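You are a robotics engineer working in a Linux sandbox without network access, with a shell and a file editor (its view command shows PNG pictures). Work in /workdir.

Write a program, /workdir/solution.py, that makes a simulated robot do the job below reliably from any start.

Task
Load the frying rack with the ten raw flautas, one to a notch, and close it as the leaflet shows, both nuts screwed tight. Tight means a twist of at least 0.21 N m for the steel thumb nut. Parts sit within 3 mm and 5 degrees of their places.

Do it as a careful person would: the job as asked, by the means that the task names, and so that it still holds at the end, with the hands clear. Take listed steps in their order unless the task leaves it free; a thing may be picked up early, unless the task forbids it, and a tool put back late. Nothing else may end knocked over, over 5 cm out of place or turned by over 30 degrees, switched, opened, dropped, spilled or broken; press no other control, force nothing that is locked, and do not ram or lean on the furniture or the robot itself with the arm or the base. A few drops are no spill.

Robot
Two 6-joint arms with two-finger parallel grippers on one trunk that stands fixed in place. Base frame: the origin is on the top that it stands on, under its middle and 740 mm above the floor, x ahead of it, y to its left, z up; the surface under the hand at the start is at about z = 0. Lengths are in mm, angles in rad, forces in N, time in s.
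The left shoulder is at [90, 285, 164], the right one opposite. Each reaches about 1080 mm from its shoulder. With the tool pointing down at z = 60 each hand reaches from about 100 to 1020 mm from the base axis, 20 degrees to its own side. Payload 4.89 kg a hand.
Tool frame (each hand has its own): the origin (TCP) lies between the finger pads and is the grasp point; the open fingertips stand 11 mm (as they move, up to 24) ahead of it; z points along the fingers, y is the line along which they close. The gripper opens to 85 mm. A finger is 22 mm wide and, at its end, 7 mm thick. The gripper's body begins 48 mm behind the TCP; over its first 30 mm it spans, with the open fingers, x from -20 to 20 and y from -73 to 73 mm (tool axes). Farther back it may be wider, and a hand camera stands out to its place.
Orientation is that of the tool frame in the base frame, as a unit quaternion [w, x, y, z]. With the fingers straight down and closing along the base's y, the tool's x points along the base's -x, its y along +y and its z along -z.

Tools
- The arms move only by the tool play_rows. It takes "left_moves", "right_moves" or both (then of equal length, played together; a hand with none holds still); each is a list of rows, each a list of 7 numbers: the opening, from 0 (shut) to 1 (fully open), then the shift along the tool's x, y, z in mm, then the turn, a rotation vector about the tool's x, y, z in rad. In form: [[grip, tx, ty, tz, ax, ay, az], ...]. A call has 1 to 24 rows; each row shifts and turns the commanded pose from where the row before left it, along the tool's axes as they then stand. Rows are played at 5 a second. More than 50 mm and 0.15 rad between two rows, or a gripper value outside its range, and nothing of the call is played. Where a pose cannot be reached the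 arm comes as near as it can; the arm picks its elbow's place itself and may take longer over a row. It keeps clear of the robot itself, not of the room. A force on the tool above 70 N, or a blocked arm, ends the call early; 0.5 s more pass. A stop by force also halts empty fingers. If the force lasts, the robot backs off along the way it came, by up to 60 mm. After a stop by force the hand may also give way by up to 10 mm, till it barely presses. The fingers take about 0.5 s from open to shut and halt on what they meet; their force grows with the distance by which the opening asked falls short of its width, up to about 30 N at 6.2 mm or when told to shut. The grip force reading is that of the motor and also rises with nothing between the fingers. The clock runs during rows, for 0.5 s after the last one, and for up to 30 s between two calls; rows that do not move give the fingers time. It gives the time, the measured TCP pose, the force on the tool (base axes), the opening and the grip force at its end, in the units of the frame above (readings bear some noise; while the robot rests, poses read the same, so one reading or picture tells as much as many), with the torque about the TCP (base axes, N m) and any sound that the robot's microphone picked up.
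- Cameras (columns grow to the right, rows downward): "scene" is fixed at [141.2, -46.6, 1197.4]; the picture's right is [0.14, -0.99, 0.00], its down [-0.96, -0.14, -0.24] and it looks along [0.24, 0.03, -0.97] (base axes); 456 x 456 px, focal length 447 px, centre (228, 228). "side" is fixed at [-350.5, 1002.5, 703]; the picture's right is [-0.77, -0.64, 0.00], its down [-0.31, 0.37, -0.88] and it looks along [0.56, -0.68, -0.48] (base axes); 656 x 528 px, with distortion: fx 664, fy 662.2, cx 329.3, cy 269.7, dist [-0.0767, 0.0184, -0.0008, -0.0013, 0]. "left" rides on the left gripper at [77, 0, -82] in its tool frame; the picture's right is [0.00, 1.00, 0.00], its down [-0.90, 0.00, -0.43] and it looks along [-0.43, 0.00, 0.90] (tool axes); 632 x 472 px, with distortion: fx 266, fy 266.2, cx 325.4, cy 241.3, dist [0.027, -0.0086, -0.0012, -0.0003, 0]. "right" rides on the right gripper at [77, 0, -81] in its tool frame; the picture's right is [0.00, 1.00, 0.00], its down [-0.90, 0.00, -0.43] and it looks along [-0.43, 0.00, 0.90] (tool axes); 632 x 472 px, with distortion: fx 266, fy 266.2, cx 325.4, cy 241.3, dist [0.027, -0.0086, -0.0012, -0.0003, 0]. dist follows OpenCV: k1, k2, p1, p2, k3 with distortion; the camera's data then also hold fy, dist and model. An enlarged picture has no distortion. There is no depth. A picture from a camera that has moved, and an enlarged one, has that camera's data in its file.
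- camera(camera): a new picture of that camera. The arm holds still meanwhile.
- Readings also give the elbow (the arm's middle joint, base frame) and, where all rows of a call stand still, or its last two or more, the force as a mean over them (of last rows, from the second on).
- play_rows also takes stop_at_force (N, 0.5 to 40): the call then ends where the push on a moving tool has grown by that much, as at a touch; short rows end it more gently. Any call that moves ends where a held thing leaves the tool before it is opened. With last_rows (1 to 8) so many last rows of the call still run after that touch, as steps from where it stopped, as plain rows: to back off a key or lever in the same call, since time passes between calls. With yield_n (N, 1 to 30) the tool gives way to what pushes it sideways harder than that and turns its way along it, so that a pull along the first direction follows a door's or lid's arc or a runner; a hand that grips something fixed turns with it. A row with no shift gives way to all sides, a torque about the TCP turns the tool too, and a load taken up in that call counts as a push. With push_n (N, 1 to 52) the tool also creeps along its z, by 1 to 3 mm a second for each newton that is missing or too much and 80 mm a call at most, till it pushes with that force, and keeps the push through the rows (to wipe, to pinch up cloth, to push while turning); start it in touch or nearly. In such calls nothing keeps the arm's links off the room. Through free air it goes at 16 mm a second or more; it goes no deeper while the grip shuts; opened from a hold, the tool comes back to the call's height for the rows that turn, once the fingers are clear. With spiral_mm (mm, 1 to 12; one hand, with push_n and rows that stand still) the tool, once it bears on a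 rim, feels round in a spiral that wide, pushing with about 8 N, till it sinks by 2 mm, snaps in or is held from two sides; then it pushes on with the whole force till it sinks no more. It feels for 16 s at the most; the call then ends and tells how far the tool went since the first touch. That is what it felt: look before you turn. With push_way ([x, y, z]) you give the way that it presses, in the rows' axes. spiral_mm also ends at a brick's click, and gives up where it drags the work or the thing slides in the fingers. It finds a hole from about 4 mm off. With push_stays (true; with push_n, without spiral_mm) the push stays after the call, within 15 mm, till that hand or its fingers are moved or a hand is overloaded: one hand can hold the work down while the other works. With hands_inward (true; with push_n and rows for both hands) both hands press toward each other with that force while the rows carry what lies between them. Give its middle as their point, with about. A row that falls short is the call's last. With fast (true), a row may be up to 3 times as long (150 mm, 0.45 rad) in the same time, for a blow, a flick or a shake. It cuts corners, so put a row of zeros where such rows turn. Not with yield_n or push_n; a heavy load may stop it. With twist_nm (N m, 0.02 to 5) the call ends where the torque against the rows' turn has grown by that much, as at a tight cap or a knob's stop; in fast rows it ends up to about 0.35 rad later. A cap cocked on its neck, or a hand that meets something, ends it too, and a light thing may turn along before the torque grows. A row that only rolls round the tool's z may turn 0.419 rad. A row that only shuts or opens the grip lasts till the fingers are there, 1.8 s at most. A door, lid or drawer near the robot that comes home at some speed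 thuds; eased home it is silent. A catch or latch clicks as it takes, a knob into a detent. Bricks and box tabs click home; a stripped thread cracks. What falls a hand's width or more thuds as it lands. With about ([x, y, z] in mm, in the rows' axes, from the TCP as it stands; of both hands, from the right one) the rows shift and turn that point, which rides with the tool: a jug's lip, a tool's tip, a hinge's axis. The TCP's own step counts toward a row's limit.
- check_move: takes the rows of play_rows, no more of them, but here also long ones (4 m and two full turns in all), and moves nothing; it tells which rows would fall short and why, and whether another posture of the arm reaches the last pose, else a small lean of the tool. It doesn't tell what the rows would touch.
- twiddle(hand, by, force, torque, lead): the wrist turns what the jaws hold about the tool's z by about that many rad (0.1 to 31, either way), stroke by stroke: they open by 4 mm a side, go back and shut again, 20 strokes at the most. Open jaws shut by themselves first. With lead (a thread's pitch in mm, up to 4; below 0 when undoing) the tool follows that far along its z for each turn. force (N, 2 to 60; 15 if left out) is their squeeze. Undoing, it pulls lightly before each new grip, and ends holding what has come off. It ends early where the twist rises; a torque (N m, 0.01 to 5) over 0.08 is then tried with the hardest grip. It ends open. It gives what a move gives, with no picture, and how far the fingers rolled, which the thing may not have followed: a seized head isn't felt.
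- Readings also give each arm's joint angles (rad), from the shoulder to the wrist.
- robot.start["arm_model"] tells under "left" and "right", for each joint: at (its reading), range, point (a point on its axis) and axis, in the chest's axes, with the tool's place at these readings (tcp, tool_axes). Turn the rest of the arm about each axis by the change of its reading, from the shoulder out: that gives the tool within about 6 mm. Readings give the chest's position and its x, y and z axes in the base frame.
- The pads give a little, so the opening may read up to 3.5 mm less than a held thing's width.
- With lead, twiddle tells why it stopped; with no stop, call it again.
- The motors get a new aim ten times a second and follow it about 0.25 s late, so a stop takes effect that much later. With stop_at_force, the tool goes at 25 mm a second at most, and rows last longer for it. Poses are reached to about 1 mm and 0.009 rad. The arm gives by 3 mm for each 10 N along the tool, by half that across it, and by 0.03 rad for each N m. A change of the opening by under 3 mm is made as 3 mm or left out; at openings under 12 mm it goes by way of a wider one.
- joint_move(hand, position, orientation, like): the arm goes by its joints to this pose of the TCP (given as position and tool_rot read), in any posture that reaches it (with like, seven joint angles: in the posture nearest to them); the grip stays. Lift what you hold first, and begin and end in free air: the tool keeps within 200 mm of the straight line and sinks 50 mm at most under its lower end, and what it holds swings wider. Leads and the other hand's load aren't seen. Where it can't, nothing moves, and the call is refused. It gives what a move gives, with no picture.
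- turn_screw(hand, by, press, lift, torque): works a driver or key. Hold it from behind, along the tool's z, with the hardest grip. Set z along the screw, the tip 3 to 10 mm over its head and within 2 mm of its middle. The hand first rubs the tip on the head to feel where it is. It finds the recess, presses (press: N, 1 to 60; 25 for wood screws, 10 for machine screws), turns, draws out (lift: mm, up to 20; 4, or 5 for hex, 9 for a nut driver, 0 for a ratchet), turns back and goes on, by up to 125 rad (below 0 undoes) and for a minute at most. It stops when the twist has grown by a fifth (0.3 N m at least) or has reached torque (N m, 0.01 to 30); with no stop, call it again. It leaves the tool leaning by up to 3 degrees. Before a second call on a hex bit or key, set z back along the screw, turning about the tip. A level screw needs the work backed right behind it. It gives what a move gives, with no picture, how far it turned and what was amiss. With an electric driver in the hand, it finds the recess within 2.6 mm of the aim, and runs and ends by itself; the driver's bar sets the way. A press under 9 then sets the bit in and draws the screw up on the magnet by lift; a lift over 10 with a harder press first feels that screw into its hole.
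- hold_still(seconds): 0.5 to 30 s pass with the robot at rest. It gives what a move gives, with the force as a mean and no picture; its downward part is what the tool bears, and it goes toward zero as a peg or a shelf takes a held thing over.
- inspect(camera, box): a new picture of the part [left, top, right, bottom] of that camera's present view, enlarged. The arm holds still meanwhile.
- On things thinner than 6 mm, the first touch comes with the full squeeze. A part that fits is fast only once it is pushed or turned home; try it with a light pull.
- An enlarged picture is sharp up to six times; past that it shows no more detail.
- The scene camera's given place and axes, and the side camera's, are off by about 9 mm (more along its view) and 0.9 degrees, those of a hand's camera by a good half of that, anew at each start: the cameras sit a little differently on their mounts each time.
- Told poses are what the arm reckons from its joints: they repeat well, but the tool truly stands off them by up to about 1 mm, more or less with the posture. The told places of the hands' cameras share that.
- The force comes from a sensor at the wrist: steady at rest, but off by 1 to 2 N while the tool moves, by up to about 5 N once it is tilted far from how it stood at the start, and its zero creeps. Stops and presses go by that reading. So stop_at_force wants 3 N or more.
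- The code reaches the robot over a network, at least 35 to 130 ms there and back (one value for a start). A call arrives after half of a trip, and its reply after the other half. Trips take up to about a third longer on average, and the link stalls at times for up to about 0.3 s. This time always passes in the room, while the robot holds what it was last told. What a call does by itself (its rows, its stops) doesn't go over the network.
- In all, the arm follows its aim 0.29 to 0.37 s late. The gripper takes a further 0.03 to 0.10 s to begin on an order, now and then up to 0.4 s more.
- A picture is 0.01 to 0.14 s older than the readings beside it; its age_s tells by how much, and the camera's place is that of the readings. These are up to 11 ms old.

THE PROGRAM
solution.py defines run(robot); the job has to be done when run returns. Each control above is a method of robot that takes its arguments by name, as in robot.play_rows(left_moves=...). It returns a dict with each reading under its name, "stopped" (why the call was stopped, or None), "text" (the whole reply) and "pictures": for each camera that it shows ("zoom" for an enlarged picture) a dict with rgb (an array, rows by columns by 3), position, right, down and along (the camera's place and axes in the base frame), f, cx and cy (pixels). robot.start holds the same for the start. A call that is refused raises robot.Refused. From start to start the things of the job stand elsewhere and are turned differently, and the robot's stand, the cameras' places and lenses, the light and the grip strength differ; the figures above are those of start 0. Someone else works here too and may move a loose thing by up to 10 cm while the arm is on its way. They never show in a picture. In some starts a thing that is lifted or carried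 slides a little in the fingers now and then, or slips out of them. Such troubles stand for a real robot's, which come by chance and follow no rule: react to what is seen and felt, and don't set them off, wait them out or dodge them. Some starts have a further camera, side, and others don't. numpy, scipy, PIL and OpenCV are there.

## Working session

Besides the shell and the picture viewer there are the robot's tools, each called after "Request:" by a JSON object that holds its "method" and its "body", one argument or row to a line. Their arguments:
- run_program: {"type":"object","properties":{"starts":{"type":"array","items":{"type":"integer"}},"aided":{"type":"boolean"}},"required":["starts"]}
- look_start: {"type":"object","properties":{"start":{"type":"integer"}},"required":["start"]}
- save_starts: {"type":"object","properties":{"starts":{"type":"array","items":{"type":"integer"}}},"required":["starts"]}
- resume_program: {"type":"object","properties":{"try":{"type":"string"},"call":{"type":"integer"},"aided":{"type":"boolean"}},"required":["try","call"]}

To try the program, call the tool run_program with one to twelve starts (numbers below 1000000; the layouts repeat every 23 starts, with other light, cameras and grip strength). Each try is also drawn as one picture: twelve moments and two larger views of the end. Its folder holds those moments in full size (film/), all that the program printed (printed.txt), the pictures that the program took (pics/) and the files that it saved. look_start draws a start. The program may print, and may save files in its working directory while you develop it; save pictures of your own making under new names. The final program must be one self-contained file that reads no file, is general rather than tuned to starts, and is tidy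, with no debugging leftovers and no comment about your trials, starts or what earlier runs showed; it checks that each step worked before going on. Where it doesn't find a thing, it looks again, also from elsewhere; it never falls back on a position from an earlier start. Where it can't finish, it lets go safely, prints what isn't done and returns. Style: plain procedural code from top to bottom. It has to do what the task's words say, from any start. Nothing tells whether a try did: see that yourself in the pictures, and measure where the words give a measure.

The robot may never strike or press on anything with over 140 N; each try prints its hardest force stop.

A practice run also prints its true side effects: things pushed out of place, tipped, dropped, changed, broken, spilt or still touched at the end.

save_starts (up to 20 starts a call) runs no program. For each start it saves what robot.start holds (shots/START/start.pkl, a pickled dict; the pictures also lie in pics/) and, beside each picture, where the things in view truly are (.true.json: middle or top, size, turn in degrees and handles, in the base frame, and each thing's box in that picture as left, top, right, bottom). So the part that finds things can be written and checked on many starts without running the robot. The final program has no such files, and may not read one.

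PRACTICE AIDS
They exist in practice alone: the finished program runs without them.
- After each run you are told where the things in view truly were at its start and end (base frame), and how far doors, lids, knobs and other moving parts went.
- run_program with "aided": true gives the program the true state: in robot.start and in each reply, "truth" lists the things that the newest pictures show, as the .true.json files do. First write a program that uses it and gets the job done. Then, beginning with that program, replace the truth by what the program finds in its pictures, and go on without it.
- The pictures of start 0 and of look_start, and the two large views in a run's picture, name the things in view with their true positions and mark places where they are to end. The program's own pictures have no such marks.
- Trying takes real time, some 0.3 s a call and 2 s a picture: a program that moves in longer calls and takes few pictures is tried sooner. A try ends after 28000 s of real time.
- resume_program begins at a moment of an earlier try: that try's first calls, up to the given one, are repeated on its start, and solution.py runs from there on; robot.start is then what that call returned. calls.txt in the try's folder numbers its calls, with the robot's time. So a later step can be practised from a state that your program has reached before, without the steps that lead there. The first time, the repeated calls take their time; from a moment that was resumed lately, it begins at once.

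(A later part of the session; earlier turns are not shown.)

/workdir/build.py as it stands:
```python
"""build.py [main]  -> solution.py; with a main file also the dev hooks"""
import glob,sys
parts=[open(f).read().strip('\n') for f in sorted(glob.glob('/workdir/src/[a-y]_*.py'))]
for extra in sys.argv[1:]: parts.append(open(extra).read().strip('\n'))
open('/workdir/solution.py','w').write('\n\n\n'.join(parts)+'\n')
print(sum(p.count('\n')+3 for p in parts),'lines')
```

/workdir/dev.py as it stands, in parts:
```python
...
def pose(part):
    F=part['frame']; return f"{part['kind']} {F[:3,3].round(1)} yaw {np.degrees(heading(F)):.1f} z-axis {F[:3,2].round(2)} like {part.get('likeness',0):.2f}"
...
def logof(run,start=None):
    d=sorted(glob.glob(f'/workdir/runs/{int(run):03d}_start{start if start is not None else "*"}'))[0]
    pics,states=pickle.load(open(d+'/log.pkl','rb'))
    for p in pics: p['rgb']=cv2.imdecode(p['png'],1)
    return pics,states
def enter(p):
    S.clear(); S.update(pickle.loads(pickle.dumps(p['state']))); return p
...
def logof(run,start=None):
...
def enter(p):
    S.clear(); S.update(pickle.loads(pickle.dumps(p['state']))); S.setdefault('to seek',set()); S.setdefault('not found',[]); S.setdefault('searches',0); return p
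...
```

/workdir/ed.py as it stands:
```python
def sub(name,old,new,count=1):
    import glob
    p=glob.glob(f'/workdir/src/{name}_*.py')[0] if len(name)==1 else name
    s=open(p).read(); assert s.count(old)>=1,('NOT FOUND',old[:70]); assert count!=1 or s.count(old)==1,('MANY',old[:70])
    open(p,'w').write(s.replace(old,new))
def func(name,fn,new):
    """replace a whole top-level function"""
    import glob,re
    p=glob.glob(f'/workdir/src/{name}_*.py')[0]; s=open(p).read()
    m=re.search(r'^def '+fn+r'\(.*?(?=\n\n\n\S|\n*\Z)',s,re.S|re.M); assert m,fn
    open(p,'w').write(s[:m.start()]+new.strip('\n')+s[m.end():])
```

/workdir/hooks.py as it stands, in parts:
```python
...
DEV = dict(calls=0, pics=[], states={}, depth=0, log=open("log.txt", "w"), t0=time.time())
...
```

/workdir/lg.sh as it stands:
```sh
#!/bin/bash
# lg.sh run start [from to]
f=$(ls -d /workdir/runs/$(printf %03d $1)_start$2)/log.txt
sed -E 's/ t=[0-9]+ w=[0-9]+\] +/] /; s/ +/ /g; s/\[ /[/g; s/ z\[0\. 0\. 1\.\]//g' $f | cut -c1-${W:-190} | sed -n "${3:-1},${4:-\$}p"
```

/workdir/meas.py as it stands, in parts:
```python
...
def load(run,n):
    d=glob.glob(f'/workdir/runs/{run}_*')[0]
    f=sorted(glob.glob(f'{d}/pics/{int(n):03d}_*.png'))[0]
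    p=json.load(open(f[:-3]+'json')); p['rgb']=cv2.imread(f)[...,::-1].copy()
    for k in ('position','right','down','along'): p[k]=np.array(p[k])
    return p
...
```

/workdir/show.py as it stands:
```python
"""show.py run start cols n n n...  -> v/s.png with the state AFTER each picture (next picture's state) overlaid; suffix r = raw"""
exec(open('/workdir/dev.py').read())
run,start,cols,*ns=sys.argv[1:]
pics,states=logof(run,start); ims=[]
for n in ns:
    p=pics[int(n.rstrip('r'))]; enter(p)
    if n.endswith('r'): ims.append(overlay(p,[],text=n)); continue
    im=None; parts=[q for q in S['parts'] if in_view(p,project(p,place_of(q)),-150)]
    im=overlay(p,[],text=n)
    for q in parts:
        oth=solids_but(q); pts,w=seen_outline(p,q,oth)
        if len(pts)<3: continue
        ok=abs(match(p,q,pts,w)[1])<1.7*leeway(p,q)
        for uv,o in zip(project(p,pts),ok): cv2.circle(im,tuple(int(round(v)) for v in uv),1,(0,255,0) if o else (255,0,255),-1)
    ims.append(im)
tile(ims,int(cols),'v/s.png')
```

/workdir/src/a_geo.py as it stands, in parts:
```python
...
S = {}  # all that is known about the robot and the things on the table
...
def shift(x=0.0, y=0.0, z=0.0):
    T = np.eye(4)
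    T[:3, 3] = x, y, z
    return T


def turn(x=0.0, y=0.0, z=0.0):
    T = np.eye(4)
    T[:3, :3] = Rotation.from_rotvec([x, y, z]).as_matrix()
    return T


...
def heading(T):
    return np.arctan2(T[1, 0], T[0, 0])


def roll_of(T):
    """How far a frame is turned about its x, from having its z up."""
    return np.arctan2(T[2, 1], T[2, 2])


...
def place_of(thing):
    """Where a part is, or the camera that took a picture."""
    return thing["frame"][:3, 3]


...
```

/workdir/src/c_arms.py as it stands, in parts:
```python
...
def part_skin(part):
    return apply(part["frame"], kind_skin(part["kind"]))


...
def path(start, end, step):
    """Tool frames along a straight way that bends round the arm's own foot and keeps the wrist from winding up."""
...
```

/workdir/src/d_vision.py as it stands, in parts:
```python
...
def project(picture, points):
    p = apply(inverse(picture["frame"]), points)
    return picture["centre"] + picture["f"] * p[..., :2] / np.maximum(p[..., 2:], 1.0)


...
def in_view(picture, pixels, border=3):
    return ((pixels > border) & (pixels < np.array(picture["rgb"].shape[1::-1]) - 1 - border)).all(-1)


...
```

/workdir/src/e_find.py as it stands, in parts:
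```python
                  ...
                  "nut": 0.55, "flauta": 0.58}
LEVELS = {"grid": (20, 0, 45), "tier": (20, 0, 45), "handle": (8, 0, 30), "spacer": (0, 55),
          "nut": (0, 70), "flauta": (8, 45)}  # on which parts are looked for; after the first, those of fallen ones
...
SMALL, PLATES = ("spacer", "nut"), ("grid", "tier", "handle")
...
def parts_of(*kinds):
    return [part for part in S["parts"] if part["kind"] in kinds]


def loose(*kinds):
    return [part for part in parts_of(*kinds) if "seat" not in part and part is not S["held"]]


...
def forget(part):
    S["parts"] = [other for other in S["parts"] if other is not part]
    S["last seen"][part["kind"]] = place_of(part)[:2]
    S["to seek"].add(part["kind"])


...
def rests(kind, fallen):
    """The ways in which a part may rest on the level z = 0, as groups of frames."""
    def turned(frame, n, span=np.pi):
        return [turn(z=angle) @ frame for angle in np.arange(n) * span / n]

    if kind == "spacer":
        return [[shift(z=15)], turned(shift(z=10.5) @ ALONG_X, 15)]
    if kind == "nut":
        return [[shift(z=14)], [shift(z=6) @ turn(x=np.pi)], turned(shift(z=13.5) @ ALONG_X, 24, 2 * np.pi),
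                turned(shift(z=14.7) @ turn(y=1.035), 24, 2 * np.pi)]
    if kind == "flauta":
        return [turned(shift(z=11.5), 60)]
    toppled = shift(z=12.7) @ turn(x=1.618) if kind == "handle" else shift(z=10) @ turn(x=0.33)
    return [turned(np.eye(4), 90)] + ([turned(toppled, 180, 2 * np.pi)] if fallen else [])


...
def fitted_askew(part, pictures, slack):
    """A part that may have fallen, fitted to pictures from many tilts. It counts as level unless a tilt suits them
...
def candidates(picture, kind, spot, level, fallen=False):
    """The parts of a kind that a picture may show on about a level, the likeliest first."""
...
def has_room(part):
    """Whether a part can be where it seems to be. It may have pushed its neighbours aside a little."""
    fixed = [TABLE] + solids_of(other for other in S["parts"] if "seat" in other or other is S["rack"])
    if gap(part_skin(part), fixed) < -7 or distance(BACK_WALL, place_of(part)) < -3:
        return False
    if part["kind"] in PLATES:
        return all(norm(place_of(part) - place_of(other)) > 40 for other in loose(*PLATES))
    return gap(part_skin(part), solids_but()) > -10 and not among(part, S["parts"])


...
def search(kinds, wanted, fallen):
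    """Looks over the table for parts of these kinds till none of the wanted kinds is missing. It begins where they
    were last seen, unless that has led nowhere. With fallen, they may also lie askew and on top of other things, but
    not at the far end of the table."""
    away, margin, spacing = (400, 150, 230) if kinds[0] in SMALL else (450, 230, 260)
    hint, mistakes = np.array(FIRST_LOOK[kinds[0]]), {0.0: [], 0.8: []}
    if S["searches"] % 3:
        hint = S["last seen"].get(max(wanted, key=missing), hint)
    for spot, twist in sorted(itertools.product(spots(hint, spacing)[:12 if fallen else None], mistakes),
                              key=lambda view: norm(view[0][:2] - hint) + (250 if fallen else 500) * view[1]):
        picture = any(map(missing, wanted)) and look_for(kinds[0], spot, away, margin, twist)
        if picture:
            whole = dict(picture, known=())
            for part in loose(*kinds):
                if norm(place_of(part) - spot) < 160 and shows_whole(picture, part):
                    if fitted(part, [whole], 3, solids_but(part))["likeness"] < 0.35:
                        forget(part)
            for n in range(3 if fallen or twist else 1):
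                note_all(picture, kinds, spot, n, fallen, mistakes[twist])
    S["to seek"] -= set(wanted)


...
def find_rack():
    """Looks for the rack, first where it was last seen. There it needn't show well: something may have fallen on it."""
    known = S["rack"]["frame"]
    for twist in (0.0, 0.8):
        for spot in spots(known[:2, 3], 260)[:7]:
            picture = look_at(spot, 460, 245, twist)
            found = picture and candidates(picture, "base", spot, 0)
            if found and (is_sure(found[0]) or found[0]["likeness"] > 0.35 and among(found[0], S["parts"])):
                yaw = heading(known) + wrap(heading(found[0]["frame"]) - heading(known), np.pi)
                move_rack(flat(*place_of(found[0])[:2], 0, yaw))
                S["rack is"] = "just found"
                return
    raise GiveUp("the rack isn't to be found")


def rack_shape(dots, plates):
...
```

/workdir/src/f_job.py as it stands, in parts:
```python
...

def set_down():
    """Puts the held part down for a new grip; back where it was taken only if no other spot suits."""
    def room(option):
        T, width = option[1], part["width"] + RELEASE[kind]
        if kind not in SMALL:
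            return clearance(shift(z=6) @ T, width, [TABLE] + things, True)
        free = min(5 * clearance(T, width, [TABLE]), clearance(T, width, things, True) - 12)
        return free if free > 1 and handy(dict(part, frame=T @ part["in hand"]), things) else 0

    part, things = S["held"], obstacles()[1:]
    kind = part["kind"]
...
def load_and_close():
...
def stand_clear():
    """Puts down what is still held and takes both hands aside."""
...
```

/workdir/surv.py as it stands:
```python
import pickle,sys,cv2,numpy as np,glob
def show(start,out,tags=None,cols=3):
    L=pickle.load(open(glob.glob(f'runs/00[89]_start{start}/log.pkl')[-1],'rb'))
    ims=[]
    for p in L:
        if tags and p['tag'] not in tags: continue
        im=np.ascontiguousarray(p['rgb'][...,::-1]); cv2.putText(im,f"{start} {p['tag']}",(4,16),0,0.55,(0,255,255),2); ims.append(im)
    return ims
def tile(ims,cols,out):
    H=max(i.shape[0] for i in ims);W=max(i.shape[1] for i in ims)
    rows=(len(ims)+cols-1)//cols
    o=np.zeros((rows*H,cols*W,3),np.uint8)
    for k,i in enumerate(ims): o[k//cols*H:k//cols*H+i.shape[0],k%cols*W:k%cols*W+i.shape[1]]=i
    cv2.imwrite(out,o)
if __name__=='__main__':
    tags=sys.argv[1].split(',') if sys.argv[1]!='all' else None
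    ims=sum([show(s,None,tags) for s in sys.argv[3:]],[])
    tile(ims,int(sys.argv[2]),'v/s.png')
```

```bash
cd /workdir && W=260 ./lg.sh 47 254 | awk '{n=substr($1,2)+0} n>=268&&n<=345' | cut -c1-220 | head -70; python3 show.py 47 254 3 58r 59r 60r 61r 62r 68r
```

```text
[268] feel -> False at [453.2 7.8 68.5] F[-0.2 0. 0.1] M[0.01 -0.02 0.01] w21.6 g40.2 err[-0.3 -0.38 -1.07]
[268] slide_down -> height 12.9
[269] set_opening -> 30 None at [453.2 7.8 68.4] F[-0.1 -0.2 0.6] M[0.02 -0.01 0.01] w30.8 g0.0
[270] ==== FILL tier [0. 0. 43.5]
[271] follow_rack -> pic57 base[327. -7.8 1.4] yaw5. L0.83
[271] sits -> True spacer L0.81 [-0.5 0.12 -1.21]
[271] ==== FILL tier [0. 0. 43.5]
[272] choose_grip -> right [tier[315.5 -344.3 20.1] yaw90.1 L0.78, T[315.5 -344.3 41.1] yaw-1.57 lean[-0. -0.], 14]
[274] travel -> T[315.5 -344.3 171.1] yaw-1.57 lean[-0. -0.]
[275] refit -> True [pic58] tier[314.9 -344.3 20.1] yaw90.1 L0.74
[276] feel -> False at [315.6 -344.9 85.6] F[-0.5 0.5 0.1] M[-0.08 -0.06 0. ] w30.8 g0.1 err[0.68 -0.63 -0.46]
[277] refit -> True [pic58, pic59] tier[315.3 -344.4 20.1] yaw90.1 L0.66
[279] feel -> False at [316. -345. 40.5] F[-0.4 -0.1 0.1] M[-0.01 -0.04 0.01] w30.8 g0.1 err[0.73 -0.64 -0.6 ]
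[280] set_opening -> 0 None at [315.9 -345. 40.5] F[-1.1 -0.6 1.2] M[0.18 -0.01 -0.01] w14.1 g39.5
[282] choose_seat -> [F[0. 0. 43.5], 0]
[282] put_in F[0. 0. 43.5] 0
[284] STOP stopped in row 22 (right hand): the held thing left the tool; the commanded pose is now the measured one [327.2 -7.5 177.8] [-0.2 -0.2 0.7]
[284] travel raised Setback the tier left the fingers
[284] put_in raised Setback the tier left the fingers
[284] back_off
[286] ==== FILL flauta [-81. 0. 63.5]
[287] follow_rack raised Setback the rack isn't where it was
[287] back_off
[287] ==== FILL flauta [-81. 0. 63.5]
[287] find_rack
[290] travel -> T[349.3 37.9 354.5] yaw1.00 lean[-0.21 0.14]
[291] look_at -> pic61 [326.97 -7.83 0. ]
[291] candidates -> base 0: [257. 17. -3.]0.26 [260. 17. -2.]0.26 [309. -13. 0.]0.21 [327. -6. 1.]0.21 [338. -10. 1.]0.20
[294] travel -> T[518.6 -104.5 354.5] yaw0.59 lean[-0.14 0.21]
[295] look_at -> pic62 [480. -137.83 0. ]
[295] candidates -> base 0: [291. -21. 5.]0.28 [330. -17. -1.]0.27 [344. -13. -11.]0.25 [279. -21. -7.]0.22
[298] travel -> T[462.4 109.4 357.5] yaw0.91 lean[-0.04 0.03]
[299] look_at -> pic63 [480. 122.17 0. ]
[299] candidates -> base 0: 
[302] travel -> T[367.9 -237.5 354.5] yaw0.52 lean[-0.12 0.22]
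[303] look_at -> pic64 [326.97 -267.83 0. ]
[303] candidates -> base 0: [420. -344. -19.]0.46 [420. -344. -19.]0.46 [420. -372. -18.]0.39 [419. -336. -8.]0.32 [418. -308. -6.]0.28 [420. -400. -11.]0.23
[305] travel -> T[430. -480. 330.] yaw0.00 lean[0. -0.]
[308] travel -> T[373.8 221. 364.4] yaw-0.56 lean[0.13 0.21]
[309] look_at -> pic65 [326.97 252.17 0. ]
[309] candidates -> base 0: [289. 58. -2.]0.21
[312] travel -> T[139. -179.1 364.4] yaw-0.80 lean[0.18 0.17]
[313] look_at -> pic66 [100.77 -137.83 0. ]
[313] candidates -> base 0: [249. 11. -2.]0.34 [235. 16. -4.]0.29 [221. 8. 5.]0.25 [297. -33. -4.]0.20
[316] travel -> T[194.4 35.6 346. ] yaw-0.73 lean[0.3 0.33]
[317] look_at -> pic67 [100.77 122.17 0. ]
[317] candidates -> base 0: [111. 123. -0.]0.29
[320] travel -> T[464.7 -39.1 340.6] yaw-0.21 lean[0.1 0.48]
[321] look_at -> pic68 [326.97 -7.83 0. ]
[321] candidates -> base 0: [326. -8. 5.]0.32 [356. -17. 0.]0.27 [328. -19. -3.]0.26 [358. -16. -6.]0.23 [319. -20. -4.]0.21
[324] travel -> T[599.3 -62.2 340.6] yaw0.57 lean[-0.27 0.41]
[325] look_at -> pic69 [480. -137.83 0. ]
[325] candidates -> base 0: [327. 6. 3.]0.28 [424. -322. -4.]0.26 [425. -321. -0.]0.25 [323. 8. 3.]0.21
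[328] travel -> T[549.8 133.7 361.9] yaw0.18 lean[-0.05 0.28]
[329] look_at -> pic70 [480. 122.17 0. ]
[329] candidates -> base 0: 
[331] travel -> T[430. 480. 330.] yaw0.00 lean[0. -0.]
[334] travel -> T[354.4 -137.2 332.3] yaw1.32 lean[-0.47 0.12]
[335] look_at -> pic71 [326.97 -267.83 0. ]
[335] candidates -> base 0: [419. -335. -14.]0.49 [420. -343. -16.]0.44 [419. -327. -1.]0.35 [468. -327. -2.]0.28 [419. -361. -12.]0.20
[337] travel -> T[430. -480. 330.] yaw0.00 lean[0. -0.]
[340] travel -> T[464.5 284.2 340.6] yaw0.24 lean[-0.12 0.48]
[341] look_at -> pic72 [326.97 252.17 0. ]
[341] candidates -> base 0: 
[344] travel -> T[208.1 -229.7 340.6] yaw-0.70 lean[0.32 0.38]
[345] look_at -> pic73 [100.77 -137.83 0. ]
[345] candidates -> base 0: [302. -16. -5.]0.25 [277. -16. -1.]0.22 [284. -13. -5.]0.22 [287. -17. 1.]0.22 [261. -18. 1.]0.21
```

View /workdir/v/s.png

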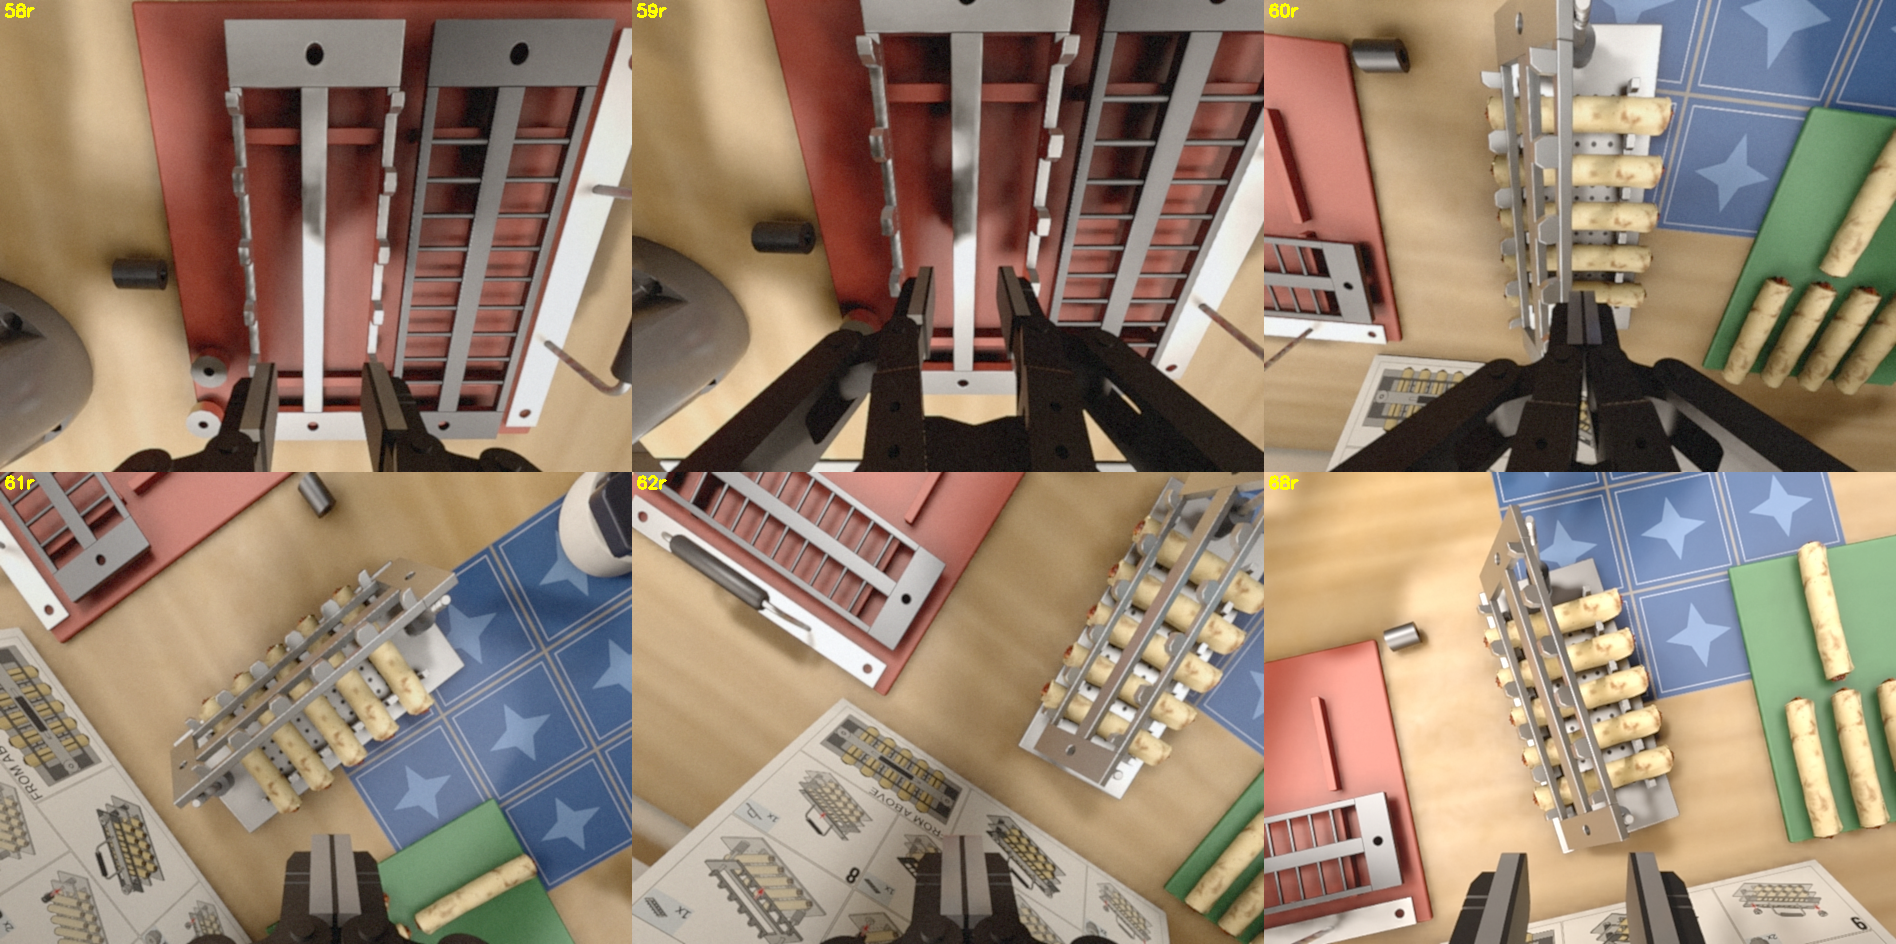

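```bash
cd /workdir && cat > /tmp/t2.py <<'E'
exec(open('/workdir/dev.py').read())
pics,states=logof(47,254)
_rests=rests
def rests(kind,fallen):
    r=_rests(kind,fallen)
    if kind in('tier','grid') and fallen:
        r+=[[turn(z=a)@shift(z=45*np.sin(roll))@turn(x=roll) for a in np.arange(180)*np.pi/90] for roll in (0.7,1.05)]
    return r
for n in (61,62,66,68,69):
    p=enter(pics[n]); tier=parts_of('tier')[0]; forget(tier); S['to confirm']=[]
    spot=place_of(S['rack'])*[1,1,0]
    f=candidates(p,'base',spot,0); print(n,'rack',[(place_of(q).round(),round(q['likeness'],2)) for q in f[:3]])
    if n in(61,68):
      q=dict(p); q.pop('edges',None); q.pop('dough edges',None)
      q['known']=[part for part in parts_of("base", "flauta", *PLATES) if in_view(q, project(q, part_skin(part))).any()]
      for level in (20,0,45):
        t=time.time(); f=candidates(q,'tier',spot,level,True); print('  ',level,round(time.time()-t,1),[(place_of(c).round(),round(roll_of(c['frame']),2),round(np.degrees(heading(c['frame']))),round(c['likeness'],2)) for c in f[:4]])
        for c in f[:2]:
            a=fitted_askew(c,[q],3); print('      askew',pose(a),round(roll_of(a['frame']),2))
E
python3 /tmp/t2.py
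```

```text
61 rack [(array([327.,  -8.,   3.]), 0.5), (array([326., -22.,   0.]), 0.2)]
   20 13.7 [(array([335., -33.,  59.]), np.float64(1.05), 6, 0.31), (array([339., -33.,  52.]), np.float64(1.05), 6, 0.29), (array([324., -34.,  61.]), np.float64(1.05), 6, 0.28), (array([321., -35.,  52.]), np.float64(1.05), 6, 0.28)]
      askew tier [334.9 -33.1  59.5] yaw 5.7 z-axis [ 0.09 -0.86  0.5 ] like 0.30 1.05
      askew tier [337.7 -33.6  52.1] yaw 5.9 z-axis [ 0.09 -0.86  0.5 ] like 0.31 1.05
   0 13.4 [(array([342., -34.,  42.]), np.float64(1.05), 6, 0.32), (array([342., -34.,  42.]), np.float64(1.05), 6, 0.32), (array([315., -36.,  37.]), np.float64(1.05), 6, 0.29), (array([328., -18.,   5.]), np.float64(0.33), -174, 0.26)]
      askew tier [342.  -33.6  42.6] yaw 5.8 z-axis [ 0.09 -0.86  0.5 ] like 0.31 1.05
      askew tier [342.1 -33.6  42.4] yaw 5.8 z-axis [ 0.09 -0.86  0.5 ] like 0.32 1.05
   45 14.8 [(array([329., -32.,  77.]), np.float64(1.05), 6, 0.47), (array([301., -35.,  77.]), np.float64(1.05), 6, 0.28), (array([266.,  21.,  51.]), np.float64(0.0), 6, 0.26), (array([268.,  18.,  52.]), np.float64(0.33), 1, 0.25)]
      askew tier [328.9 -32.3  76.6] yaw 5.8 z-axis [ 0.09 -0.86  0.5 ] like 0.47 1.05
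      askew tier [300.9 -35.   76. ] yaw 5.6 z-axis [ 0.08 -0.86  0.5 ] like 0.27 1.05
62 rack [(array([328.,  -9.,   3.]), 0.46), (array([ 439., -133.,    5.]), 0.27), (array([ 439., -133.,    5.]), 0.26)]
66 rack [(array([324., -10.,   6.]), 0.55), (array([273.,  59.,  -1.]), 0.36), (array([302.,  56.,  -2.]), 0.3)]
68 rack [(array([328.,  -9.,   3.]), 0.41), (array([290.,   7.,  -4.]), 0.21)]
   20 16.5 [(array([329., -34.,  61.]), np.float64(1.05), 6, 0.37), (array([319., -34.,  61.]), np.float64(1.05), 6, 0.34), (array([323., -34.,  67.]), np.float64(1.05), 6, 0.32), (array([329., -41.,  54.]), np.float64(1.05), -174, 0.3)]
      askew tier [327.7 -33.9  73.9] yaw 5.9 z-axis [ 0.09 -0.86  0.5 ] like 0.55 1.05
      askew tier [318.8 -34.6  60.9] yaw 5.7 z-axis [ 0.09 -0.86  0.5 ] like 0.35 1.05
   0 16.0 [(array([323.,  -6.,  -4.]), np.float64(0.0), 6, 0.51), (array([331., -32.,  37.]), np.float64(1.05), 5, 0.34), (array([358., -30.,  52.]), np.float64(1.05), 6, 0.32), (array([314., -35.,  54.]), np.float64(1.05), 6, 0.31)]
      askew tier [323.2  -6.1  -4.8] yaw 5.8 z-axis [0. 0. 1.] like 0.50 0.0
      askew tier [331.  -32.   37.1] yaw 5.4 z-axis [ 0.08 -0.86  0.5 ] like 0.33 1.05
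   45 15.0 [(array([328., -34.,  75.]), np.float64(1.05), 6, 0.57), (array([329., -43.,  91.]), np.float64(1.05), -174, 0.32), (array([300., -37.,  76.]), np.float64(1.05), 5, 0.31), (array([329., -43.,  93.]), np.float64(1.05), -174, 0.31)]
      askew tier [327.9 -33.8  74.9] yaw 5.8 z-axis [ 0.09 -0.86  0.5 ] like 0.57 1.05
      askew tier [328.9 -42.6  93.5] yaw -174.3 z-axis [-0.09  0.86  0.5 ] like 0.32 1.05
69 rack [(array([327.,  -9.,   3.]), 0.5), (array([471., -76.,   3.]), 0.21), (array([448., -47.,   8.]), 0.2)]
```

```bash
cd /workdir && python3 - <<'E'
import sys; sys.path.insert(0,'/workdir')
from ed import *
sub('e','''    toppled = shift(z=12.7) @ turn(x=1.618) if kind == "handle" else shift(z=10) @ turn(x=0.33)
    return [turned(np.eye(4), 90)] + ([turned(toppled, 180, 2 * np.pi)] if fallen else [])''',
'''    toppled = [(12.7, 1.618)] if kind == "handle" else [(10, 0.33), (28, 0.68), (39, 1.03)]
    return [turned(np.eye(4), 90)] + [turned(shift(z=z) @ turn(x=roll), 180, 2 * np.pi) for z, roll in toppled if fallen]''')
sub('e','''LEVELS = {"grid": (20, 0, 45), "tier": (20, 0, 45), "handle": (8, 0, 30), "spacer": (0, 55),''',
'''LEVELS = {"grid": (20, 0, 45, 78), "tier": (20, 0, 42), "handle": (8, 0, 30, 88), "spacer": (0, 55),''')
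sub('e','for n in range(3 if fallen or twist else 1):','for n in range(4 if fallen else 3 if twist else 1):')
sub('e','> 40 for other in loose(*PLATES))','> 32 for other in loose(*PLATES) + [S["rack"]])')
sub('e','''    """Looks for the rack, first where it was last seen. There it needn't show well: something may have fallen on it."""''',
'''    """Looks for the rack, first where it was last seen. There it needn't show well: something may have fallen on it.
    If it doesn't show at once, a plate that was meant to sit in it no longer counts as part of it."""''')
sub('e','''                S["rack is"] = "just found"
                return
''','''                S["rack is"] = "just found"
                return
            if S["to confirm"] and S["to confirm"][0]["kind"] in PLATES:
                forget(S["to confirm"].pop())
''')
sub('f','''            set_down()
        find_rack()
''','''            set_down()
        return find_rack()
''')
E
awk 'length>120{print FILENAME": "FNR}' src/*.py; cat /tmp/g3.py; python3 - <<'E'
import pickle
s=pickle.load(open('/tmp/cache/047_start254/states.pkl','rb')); print(sorted(s)[-6:])
E
```

```text
src/e_find.py: 91
def go():
    DEV["limit"] += 500
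    S["aim"]["right"] = tool()
    try:
        move(aim() @ shift(z=-100))
    except Setback as why:
        print("as before:", why)
        back_off()
    load_and_close(); stand_clear(); print("done")
[242, 270, 271, 286, 287, 351]
```

```bash
cd /workdir && python3 - <<'E'
import sys; sys.path.insert(0,'/workdir')
from ed import *
sub('e','''    toppled = [(12.7, 1.618)] if kind == "handle" else [(10, 0.33), (28, 0.68), (39, 1.03)]
    return [turned(np.eye(4), 90)] + [turned(shift(z=z) @ turn(x=roll), 180, 2 * np.pi) for z, roll in toppled if fallen]''',
'''    tilts = [] if not fallen else [(12.7, 1.618)] if kind == "handle" else [(10, 0.33), (28, 0.68), (39, 1.03)]
    return [turned(np.eye(4), 90)] + [turned(shift(z=z) @ turn(x=roll), 180, 2 * np.pi) for z, roll in tilts]''')
E
cat > /tmp/g4.py <<'E'
def go():
    DEV["limit"] += 600
    load_and_close(); stand_clear(); print("done")
E
python3 resm.py /tmp/g4.py 47:254:286 47:245:530
```

```text
1959 lines
47:254:286 ([327.7, -7.8, 190.0], 'right', 286) set() 13 [('handle', array([ 493., -344.,    9.])), ('grid', array([ 421., -345.,   19.]))]
47:245:530 ([245.2, -3.1, 178.2], 'right', 530) set() 13 [('grid', array([ 420., -245.,   19.])), ('handle', array([ 493., -245.,    7.]))]
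```

Request:
{"method": "resume_program", "body": {
  "try": "047_start254",
  "call": 286
}}

```text
start 254: the program ran to its end; ended at 1762 s after 581 calls; force stops 0; side effects: rack flauta broken; picture: runs/048_start254/film.png
truly, at the start (base frame, mm): rack base middle [327.0, -8.0, 59.0], turned -174.0 degrees; raw flauta middle [295.0, 392.0, 20.0], turned -91.0 degrees; raw flauta middle [294.0, 345.0, 20.0], turned -91.0 degrees; raw flauta middle [293.0, 298.0, 20.0], turned -91.0 degrees; raw flauta middle [292.0, 251.0, 20.0], turned -91.0 degrees; raw flauta middle [291.0, 204.0, 20.0], turned -91.0 degrees; dark spacer middle [223.0, -166.0, 10.0], turned -174.0 degrees; dark spacer middle [350.0, -132.0, 15.0], turned -37.0 degrees; raw flauta middle [445.0, 389.0, 20.0], turned -91.0 degrees; raw flauta middle [444.0, 342.0, 20.0], turned -91.0 degrees; raw flauta middle [443.0, 295.0, 20.0], turned -91.0 degrees; raw flauta middle [442.0, 248.0, 20.0], turned -91.0 degrees; raw flauta middle [441.0, 201.0, 20.0], turned -91.0 degrees; dark spacer middle [176.0, -302.0, 15.0], turned 50.0 degrees; dark spacer middle [195.0, -345.0, 10.0], turned 88.0 degrees; notched tier middle [315.0, -345.0, 31.0], turned -90.0 degrees
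truly, at the end (base frame, mm): rack base middle [327.0, -8.0, 59.0], turned -174.0 degrees; raw flauta middle [247.0, -16.0, 26.0], turned -174.0 degrees; raw flauta middle [326.0, -7.0, 26.0], turned -174.0 degrees; raw flauta middle [407.0, -1.0, 26.0], turned -174.0 degrees; raw flauta middle [247.0, -17.0, 64.0], turned -174.0 degrees; raw flauta middle [367.0, -4.0, 26.0], turned -174.0 degrees; dark spacer middle [205.0, -21.0, 67.0], turned 149.0 degrees; dark spacer middle [205.0, -21.0, 29.0], turned -16.0 degrees; raw flauta middle [288.0, -12.0, 26.0], turned -174.0 degrees; raw flauta middle [408.0, -2.0, 63.0], turned 6.0 degrees; raw flauta middle [327.0, -8.0, 64.0], turned 6.0 degrees; raw flauta middle [368.0, -4.0, 64.0], turned -174.0 degrees; raw flauta middle [287.0, -12.0, 64.0], turned -174.0 degrees; dark spacer middle [447.0, 4.0, 29.0], turned 51.0 degrees; dark spacer middle [448.0, 4.0, 67.0], turned 14.0 degrees; notched tier middle [327.0, -9.0, 55.0], turned 6.0 degrees
Trying again: the rack isn't where it was
Trying again: the flauta left the fingers
Trying again: the flauta left the fingers
Trying again: the flauta left the fingers
done
```

```bash
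cd /workdir; ls runs/048_start254; W=260 ./lg.sh 48 254 | head -60 | cut -c1-240; W=260 ./lg.sh 48 254 | grep -nE "STOP|SOUND|raised|set_opening" | cut -c1-200 | head -80
```

```text
calls.txt
film
film.png
log.pkl
log.txt
pics
printed.txt
solution.py
[286] ==== FILL flauta [-81. 0. 63.5]
[287] follow_rack raised Setback the rack isn't where it was
[287] back_off
[287] ==== FILL flauta [-81. 0. 63.5]
[287] find_rack
[290] travel -> T[349.3 37.9 354.5] yaw1.00 lean[-0.21 0.14]
[291] look_at -> pic1 [326.97 -7.83 0. ]
[291] candidates -> base 0: [308. -21. -4.]0.26 [349. -16. -3.]0.24 [338. -18. -2.]0.21
[291] forget tier[327. -7.8 44.9] yaw-174.1 L0.66
[294] travel -> T[518.6 -104.5 354.5] yaw0.59 lean[-0.14 0.21]
[295] look_at -> pic2 [480. -137.83 0. ]
[295] candidates -> base 0: 
[298] travel -> T[462.4 109.4 357.5] yaw0.91 lean[-0.04 0.03]
[299] look_at -> pic3 [480. 122.17 0. ]
[299] candidates -> base 0: 
[302] travel -> T[367.9 -237.5 354.5] yaw0.52 lean[-0.12 0.22]
[303] look_at -> pic4 [326.97 -267.83 0. ]
[303] candidates -> base 0: 
[305] travel -> T[430. -480. 330.] yaw0.00 lean[0. -0.]
[308] travel -> T[373.8 221. 364.4] yaw-0.56 lean[0.13 0.21]
[309] look_at -> pic5 [326.97 252.17 0. ]
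[309] candidates -> base 0: [357. 298. -2.]0.21
[314] travel -> T[139. -179.1 364.4] yaw-0.80 lean[0.18 0.17]
[315] look_at -> pic6 [100.77 -137.83 0. ]
[315] candidates -> base 0: [198. 13. -1.]0.24
[318] travel -> T[107. 66.3 364.4] yaw-1.43 lean[0.25 0.03]
[319] look_at -> pic7 [100.77 122.17 0. ]
[319] candidates -> base 0: [180. 3. -3.]0.28 [130. 19. -0.]0.26 [145. 17. -7.]0.26 [146. 17. -6.]0.25
[322] travel -> T[464.7 -39.1 340.6] yaw-0.21 lean[0.1 0.48]
[323] look_at -> pic8 [326.97 -7.83 0. ]
[323] candidates -> base 0: [328. -9. 3.]0.42
[323] find_rack -> base[327.8 -8.6 0. ] yaw5.8 L0.00
[323] ==== FILL tier [0. 0. 43.5]
[326] travel -> T[355.5 -56.2 354.4] yaw-1.01 lean[0.21 0.13]
[327] look_at -> pic9 [326.97 -7.83 0. ]
[327] candidates -> tier 20: [337. -34. 50.]0.31 [335. -35. 55.]0.29 [323. -36. 57.]0.26 [319. -16. 33.]0.26
[327] candidates -> tier 0: [314. -37. 37.]0.36 [344. -34. 37.]0.35 [338. -35. 48.]0.32 [313. -15. 10.]0.25 [376. -31. 41.]0.25
[327] candidates -> tier 42: [328. -34. 74.]0.40 [328. -34. 74.]0.40
[330] travel -> T[283.9 -145.5 298.8] yaw-1.94 lean[0.48 -0.19]
[331] look_at -> pic10 [327.95 -34.1 74.75]
[331] note tier[328. -34.1 74.8] yaw5.8 z[0.09 -0.87 0.48] L0.57 -> True ['tier[328.8 -33.5 75.9] yaw5.9 z[0.09 -0.87 0.48] L0.49', 'tier[328.6 -33.6 75.7] yaw5.9 z[0.09 -0.87 0.48] L0.50']
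[333] travel -> T[430. 480. 330.] yaw0.00 lean[0. -0.]
[334] set_opening -> 30 None at [430.3 -479.8 330.1] F[-0.1 0.5 0. ] M[-0.07 0.04 0.01] w29.9 g0.2
[335] choose_grip -> right [tier[328.5 -33.8 75.5] yaw5.8 z[0.09 -0.88 0.47] L0.50, T[330.4 -52.2 85.4] yaw0.10 lean[1.07 0.11], 14]
[337] travel -> T[342.2 -166. 147.1] yaw0.10 lean[1.07 0.11]
[338] refit -> True [pic11] tier[330.2 -32.9 77.7] yaw5.3 z[0.08 -0.87 0.48] L0.74
[339] feel -> False at [335.2 -90.3 109.7] F[-0.6 0.1 -0.1] M[-0.02 -0.05 -0.01] w29.9 g0.1 err[-0.19 0.3 0.29]
[340] refit -> True [pic11, pic12] tier[329.9 -33. 77.7] yaw5.3 z[0.08 -0.87 0.48] L0.70
[342] feel -> False at [331.7 -51.4 88.3] F[-0.3 -0.5 0.2] M[-0.01 -0.03 0.01] w29.9 g0.1 err[0.14 -0.06 0.42]
[343] set_opening -> 0 None at [331.7 -51.5 87.9] F[0.1 -2.4 0. ] M[0.03 0.23 0.27] w14.1 g40.0
[345] choose_seat -> [F[0. 0. 43.5], 0]
[345] put_in F[0. 0. 43.5] 0
[347] travel -> T[328. -8.6 178.2] yaw0.10 lean[-0. -0.]
[348] follow_rack -> pic13 base[326.8 -8. 1.6] yaw5. L0.79
[348] look_in_hand -> True pic13 [0.91 0.07 21.19] rot[-6. -1. -1000.] kept 0.49 slid 0.50 [1.58 0.09 21.81]
[349] feel -> False at [327.4 -8.1 149.9] F[0. 0.1 -3. ] M[-0.02 0.02 0. ] w14.1 g39.9 err[-0.2 -0.14 0.06]
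[350] follow_rack -> pic14 base[326.7 -7.8 1.6] yaw5. L0.82
[350] look_in_hand -> True pic14 [1.17 0.13 21.25] rot[-11. -2. -1000.] kept 0.52 slid 0.50 [1.53 0.13 21.99]
[352] feel -> False at [328.1 -8.1 137.8] F[-0.6 0.1 -2.9] M[0.03 -0.04 -0.04] w14.1 g40.0 err[0.48 -0.33 -0.11]
[353] feel -> False at [328.2 -8.1 134.8] F[0. 0.4 -3.3] M[-0.03 0.02 -0.01] w14.1 g39.7 err[0.58 -0.33 0.28]
2:[287] follow_rack raised Setback the rack isn't where it was
43:[334] set_opening -> 30 None at [430.3 -479.8 330.1] F[-0.1 0.5 0. ] M[-0.07 0.04 0.01] w29.9 g0.2
50:[343] set_opening -> 0 None at [331.7 -51.5 87.9] F[0.1 -2.4 0. ] M[0.03 0.23 0.27] w14.1 g40.0
85:[377] set_opening -> 24 None at [328. -8.2 71.5] F[0. 0.1 0.4] M[-0.01 0.04 -0.01] w23.5 g0.0
91:[382] set_opening -> 37.2 None at [430.4 480. 329.9] F[0. 0.3 -0.7] M[-0.03 0.01 -0.02] w37.2 g0.1
98:[391] set_opening -> 21.7 None at [318.9 250.5 38.6] F[-0.1 0.4 -0.5] M[-0.06 -0.04 0.03] w23.1 g7.2
108:[401] set_opening -> 28.2 None at [249. -43.4 83. ] F[0.4 0.2 -0.4] M[-0.03 0.01 0.03] w28.8 g0.1
113:[404] set_opening -> 37.2 None at [248.8 -42.9 152.3] F[0.3 0. -1.3] M[0.06 0.02 0. ] w37.6 g0.0
120:[413] set_opening -> 21.7 None at [467.3 201.7 37.8] F[-0.4 0.8 0.2] M[-0.09 -0.05 0.05] w23.5 g5.0
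130:[423] set_opening -> 28.2 None at [288.9 -37.8 83.2] F[0.8 -0.1 -0.6] M[0.04 0.06 0.04] w27.9 g0.1
136:[426] set_opening -> 37.2 None at [288.5 -37.7 152.7] F[0.7 -0.1 -0.5] M[0.03 0.07 0.01] w37.2 g0.0
143:[435] set_opening -> 21.7 None at [470. 295.4 36.8] F[-0.8 0.2 0.2] M[0. -0.15 0.02] w23.1 g7.4
146:[439] STOP stopped in row 14 (left hand): the held thing left the tool; the commanded pose is now the measured one [382.1 80.6 180.3] [0.1 0.5 -1.1]
147:[439] travel raised Setback the flauta left the fingers
148:[439] put_in raised Setback the flauta left the fingers
158:[450] set_opening -> 37.2 None at [355.2 10. 160.9] F[0.6 0.1 -0.9] M[0.05 -0.03 0.05] w37.6 g0.1
165:[459] set_opening -> 21.7 None at [368.5 108.1 27.7] F[0.6 0.1 -0.1] M[-0.05 0.07 0.01] w23.5 g4.4
166:[460] STOP stopped in row 4 (left hand): the held thing left the tool; the commanded pose is now the measured one [367.5 108.2 79.7] [0.2 0.2 -0.6]
176:[471] set_opening -> 37.2 None at [354.1 9.5 161.3] F[1. -0.1 -1.6] M[0.14 0.02 0.09] w37.6 g0.0
183:[480] set_opening -> 21.7 None at [368.8 108.3 25.8] F[-0.2 -0.2 0.2] M[0.02 0.02 0.03] w23.5 g4.4
193:[490] set_opening -> 28.2 None at [326.8 -9. 81.1] F[0. 0. -0.5] M[-0.02 -0.03 0. ] w28.8 g0.1
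200:[493] set_opening -> 37.2 None at [326.6 -9. 150.8] F[0.4 -0.7 -1. ] M[0.11 0.04 0. ] w37.6 g0.0
207:[502] set_opening -> 21.7 None at [468.9 247.9 38.1] F[-0.4 0.3 0.6] M[-0.01 -0.1 0.02] w23.5 g5.3
217:[512] set_opening -> 28.2 None at [369.8 -31. 83.8] F[0.1 0.3 -0.7] M[-0.03 -0.05 0.03] w27.9 g0.1
225:[515] set_opening -> 37.2 None at [370.2 -30.8 153.6] F[0.6 -0.2 -1.1] M[0.06 0.04 0.02] w37.2 g0.1
232:[524] STOP stopped in row 2 (left hand): the held thing left the tool; the commanded pose is now the measured one [470.5 342.5 36.4] [-1.1 0.6 -0.6]
233:[524] set_opening -> 21.7 None at [470.5 342.5 36.4] F[-1.1 0.6 -0.6] M[-0.1 -0.17 0.06] w21.6 g0.0
234:[525] set_opening -> 26.58888888888889 None at [470.5 342.5 36.3] F[-0.6 0.5 -0.5] M[-0.08 -0.1 0.05] w26.8 g0.1
235:[526] set_opening -> 20.58888888888889 None at [470.5 342.5 36.3] F[-1. 0.6 -0.6] M[-0.08 -0.15 0.06] w21.6 g1.5
236:[527] set_opening -> 25.81111111111111 None at [470.5 342.5 36.3] F[-1.1 0.4 -0.7] M[-0.07 -0.16 0.05] w26.4 g0.1
237:[528] STOP stopped in row 2 (left hand): the held thing left the tool; the commanded pose is now the measured one [470.6 342.4 36.3] [-0.6 0.1 -0.3]
238:[528] set_opening -> 19.81111111111111 None at [470.6 342.4 36.3] F[-0.6 0.1 -0.3] M[-0.02 -0.1 0.04] w20.9 g0.8
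239:[529] set_opening -> 24.877777777777776 None at [470.5 342.4 36.2] F[-0.6 0.1 -0.2] M[-0.03 -0.11 0.05] w24.4 g0.1
240:[530] set_opening -> 18.877777777777776 None at [470.5 342.4 36.3] F[-0.5 0.2 -0.2] M[-0.05 -0.1 0.04] w20.5 g4.4
243:[534] STOP stopped in row 5 (left hand): the held thing left the tool; the commanded pose is now the measured one [475.2 309.5 171.9] [0.1 0.8 -0.3]
244:[534] travel raised Setback the flauta left the fingers
245:[534] put_in raised Setback the flauta left the fingers
255:[545] set_opening -> 37.2 None at [506.2 226.9 168.1] F[0.2 0.2 -1.7] M[0.08 -0.03 0.05] w37.6 g0.0
262:[554] set_opening -> 21.7 None at [492.1 316.2 33.7] F[0.4 0.2 2.4] M[-0.14 -0.03 0.02] w22.0 g1.3
263:[555] set_opening -> 26.877777777777776 None at [492.1 316.1 33.4] F[-0.5 0.2 2.3] M[-0.08 -0.02 0.01] w27.3 g0.1
264:[556] set_opening -> 20.877777777777776 None at [492.4 317.1 33.7] F[-1.2 1.5 3. ] M[-0.09 -0.09 0.04] w20.9 g10.8
274:[566] set_opening -> 28.2 None at [409.9 -27.2 82.4] F[0.1 -0.1 -0.5] M[0.01 -0.04 0.01] w27.9 g0.0
284:[571] set_opening -> 38 None at [428.1 -480.6 330.9] F[0. -0.2 -0.3] M[0.01 0.02 -0.02] w38.5 g0.2
291:[580] set_opening -> 0 None at [222.6 -165.4 28.5] F[0. -0.9 2.1] M[0.08 0.04 0.01] w20.5 g39.5
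297:[588] set_opening -> 30 None at [325.1 -135.6 28.4] F[-0.5 -0.5 0.5] M[0.05 -0.03 -0.01] w30.4 g0.1
299:[590] set_opening -> 38 None at [325. -135.9 98.2] F[0.1 -0.3 -0.7] M[0.03 0.02 -0.01] w38.5 g0.0
306:[599] set_opening -> 0 None at [326.5 -144.4 28.3] F[-0.2 -0.1 0.2] M[-0.02 -0.06 0.02] w20.5 g39.6
333:[625] set_opening -> 30 None at [194.9 -6.3 76.8] F[-0.6 0.1 0.8] M[0.07 0.01 0. ] w29.7 g0.0
338:[628] set_opening -> 38 None at [193.8 -5.9 177.8] F[0. -0.4 0.2] M[0.07 0.04 -0.03] w37.6 g0.1
345:[639] set_opening -> 0 None at [206.1 -345.4 28.2] F[0.5 0.2 1. ] M[-0.07 0.02 0.05] w20.5 g39.4
351:[647] set_opening -> 30 None at [182.3 -134.8 28.9] F[-1.2 -0.5 0.6] M[0.06 -0.1 0.02] w29.7 g0.2
353:[649] set_opening -> 38 None at [135.9 -135.5 81.1] F[-0.4 0. -0.1] M[0. -0.05 -0.05] w37.6 g0.0
360:[658] set_opening -> 0 None at [195.3 -134.6 41.6] F[-0.1 0.2 0.9] M[-0.06 0.05 0.01] w20.5 g39.9
377:[674] set_opening -> 30 None at [448.9 4.2 93.7] F[-0.4 0.5 0.6] M[-0.1 -0.03 -0.01] w29.7 g0.0
382:[677] set_opening -> 54.4 None at [448.8 4.1 197. ] F[0.1 0.5 -0.1] M[-0.09 0.04 -0.01] w54.8 g0.1
389:[686] set_opening -> 0 None at [398. -344.4 38.7] F[0. -1.3 1.6] M[0.32 0.18 0.01] w44.9 g38.8
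410:[706] set_opening -> 52.4 None at [329.3 -30.3 100.9] F[0.3 -0.2 0.8] M[0.01 0.05 0. ] w52.8 g0.0
415:[709] set_opening -> 40 None at [329.2 -30.9 172.1] F[0.1 0.7 0.1] M[-0.11 0.04 -0.01] w40.0 g0.1
422:[719] set_opening -> 0 None at [493.3 -345.3 93.5] F[-1. -0.4 1.8] M[0.01 0.02 -0.02] w17.6 g39.5
441:[737] set_opening -> 34 None at [328.9 -8.2 176.1] F[-0.2 -0.3 0.8] M[0.03 0. 0. ] w34.1 g0.0
446:[740] set_opening -> 42 None at [329. -8.5 246.8] F[-0.3 -0.2 0.3] M[0.02 -0.04 -0.02] w42.0 g0.1
453:[759] set_opening -> 0 None at [233.8 -473.7 39.8] F[-0.1 -0.8 1.1] M[0. -0.03 -0.01] w26.8 g40.5
459:[767] set_opening -> 36 None at [333. -142.8 31.7] F[-0.3 0. 0.3] M[-0.05 -0.01 0.03] w36.1 g0.0
461:[769] set_opening -> 42 None at [356.3 -167.4 93.5] F[-0.1 0.1 -0.1] M[-0.04 0.03 0.01] w42.0 g0.1
468:[778] set_opening -> 0 None at [325.8 -134.6 32.5] F[-1.1 -0.3 3.4] M[-0.09 -0.02 -0.02] w27.9 g40.2
486:[793] set_opening -> 42 None at [206.2 -18.9 199.7] F[0.6 -0.4 0.1] M[0.03 0.1 -0.01] w42.0 g0.1
492:[799] set_opening -> 42 None at [206.4 -19.5 199.5] F[-0.1 0.3 0.3] M[-0.06 0. 0.02] w43.1 g0.0
498:[805] set_opening -> 42 None at [205.7 -20.3 199.5] F[0.1 0. 0.3] M[-0.01 0.03 0. ] w42.0 g0.0
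508:[818] set_opening -> 0 None at [245.7 -415.9 40.8] F[0. 0.4 1.3] M[-0.08 0.04 0.05] w26.0 g39.9
514:[826] set_opening -> 36 None at [355.2 -140.1 32.4] F[0.2 0.1 0.6] M[-0.06 0.04 0.04] w36.1 g0.1
516:[828] set_opening -> 42 None at [369.6 -154.8 99.7] F[0.4 -0.1 0. ] M[-0.04 0.1 0.04] w42.0 g0.2
523:[837] set_opening -> 0 None at [349.8 -134.1 33. ] F[-0.2 -0.1 1. ] M[-0.03 0.03 0.01] w27.5 g39.9
541:[852] set_opening -> 42 None at [448.6 4. 199.5] F[-0.1 -0.2 -0.2] M[0.03 0.01 0. ] w41.6 g0.1
547:[858] set_opening -> 42 None at [449. 4.1 197.8] F[0.5 0.3 -0.7] M[-0.06 0.09 0. ] w43.1 g0.1
553:[864] set_opening -> 42 None at [448.5 4. 199.5] F[0.3 0. 0. ] M[-0.02 0.07 -0.01] w42.0 g0.1
```

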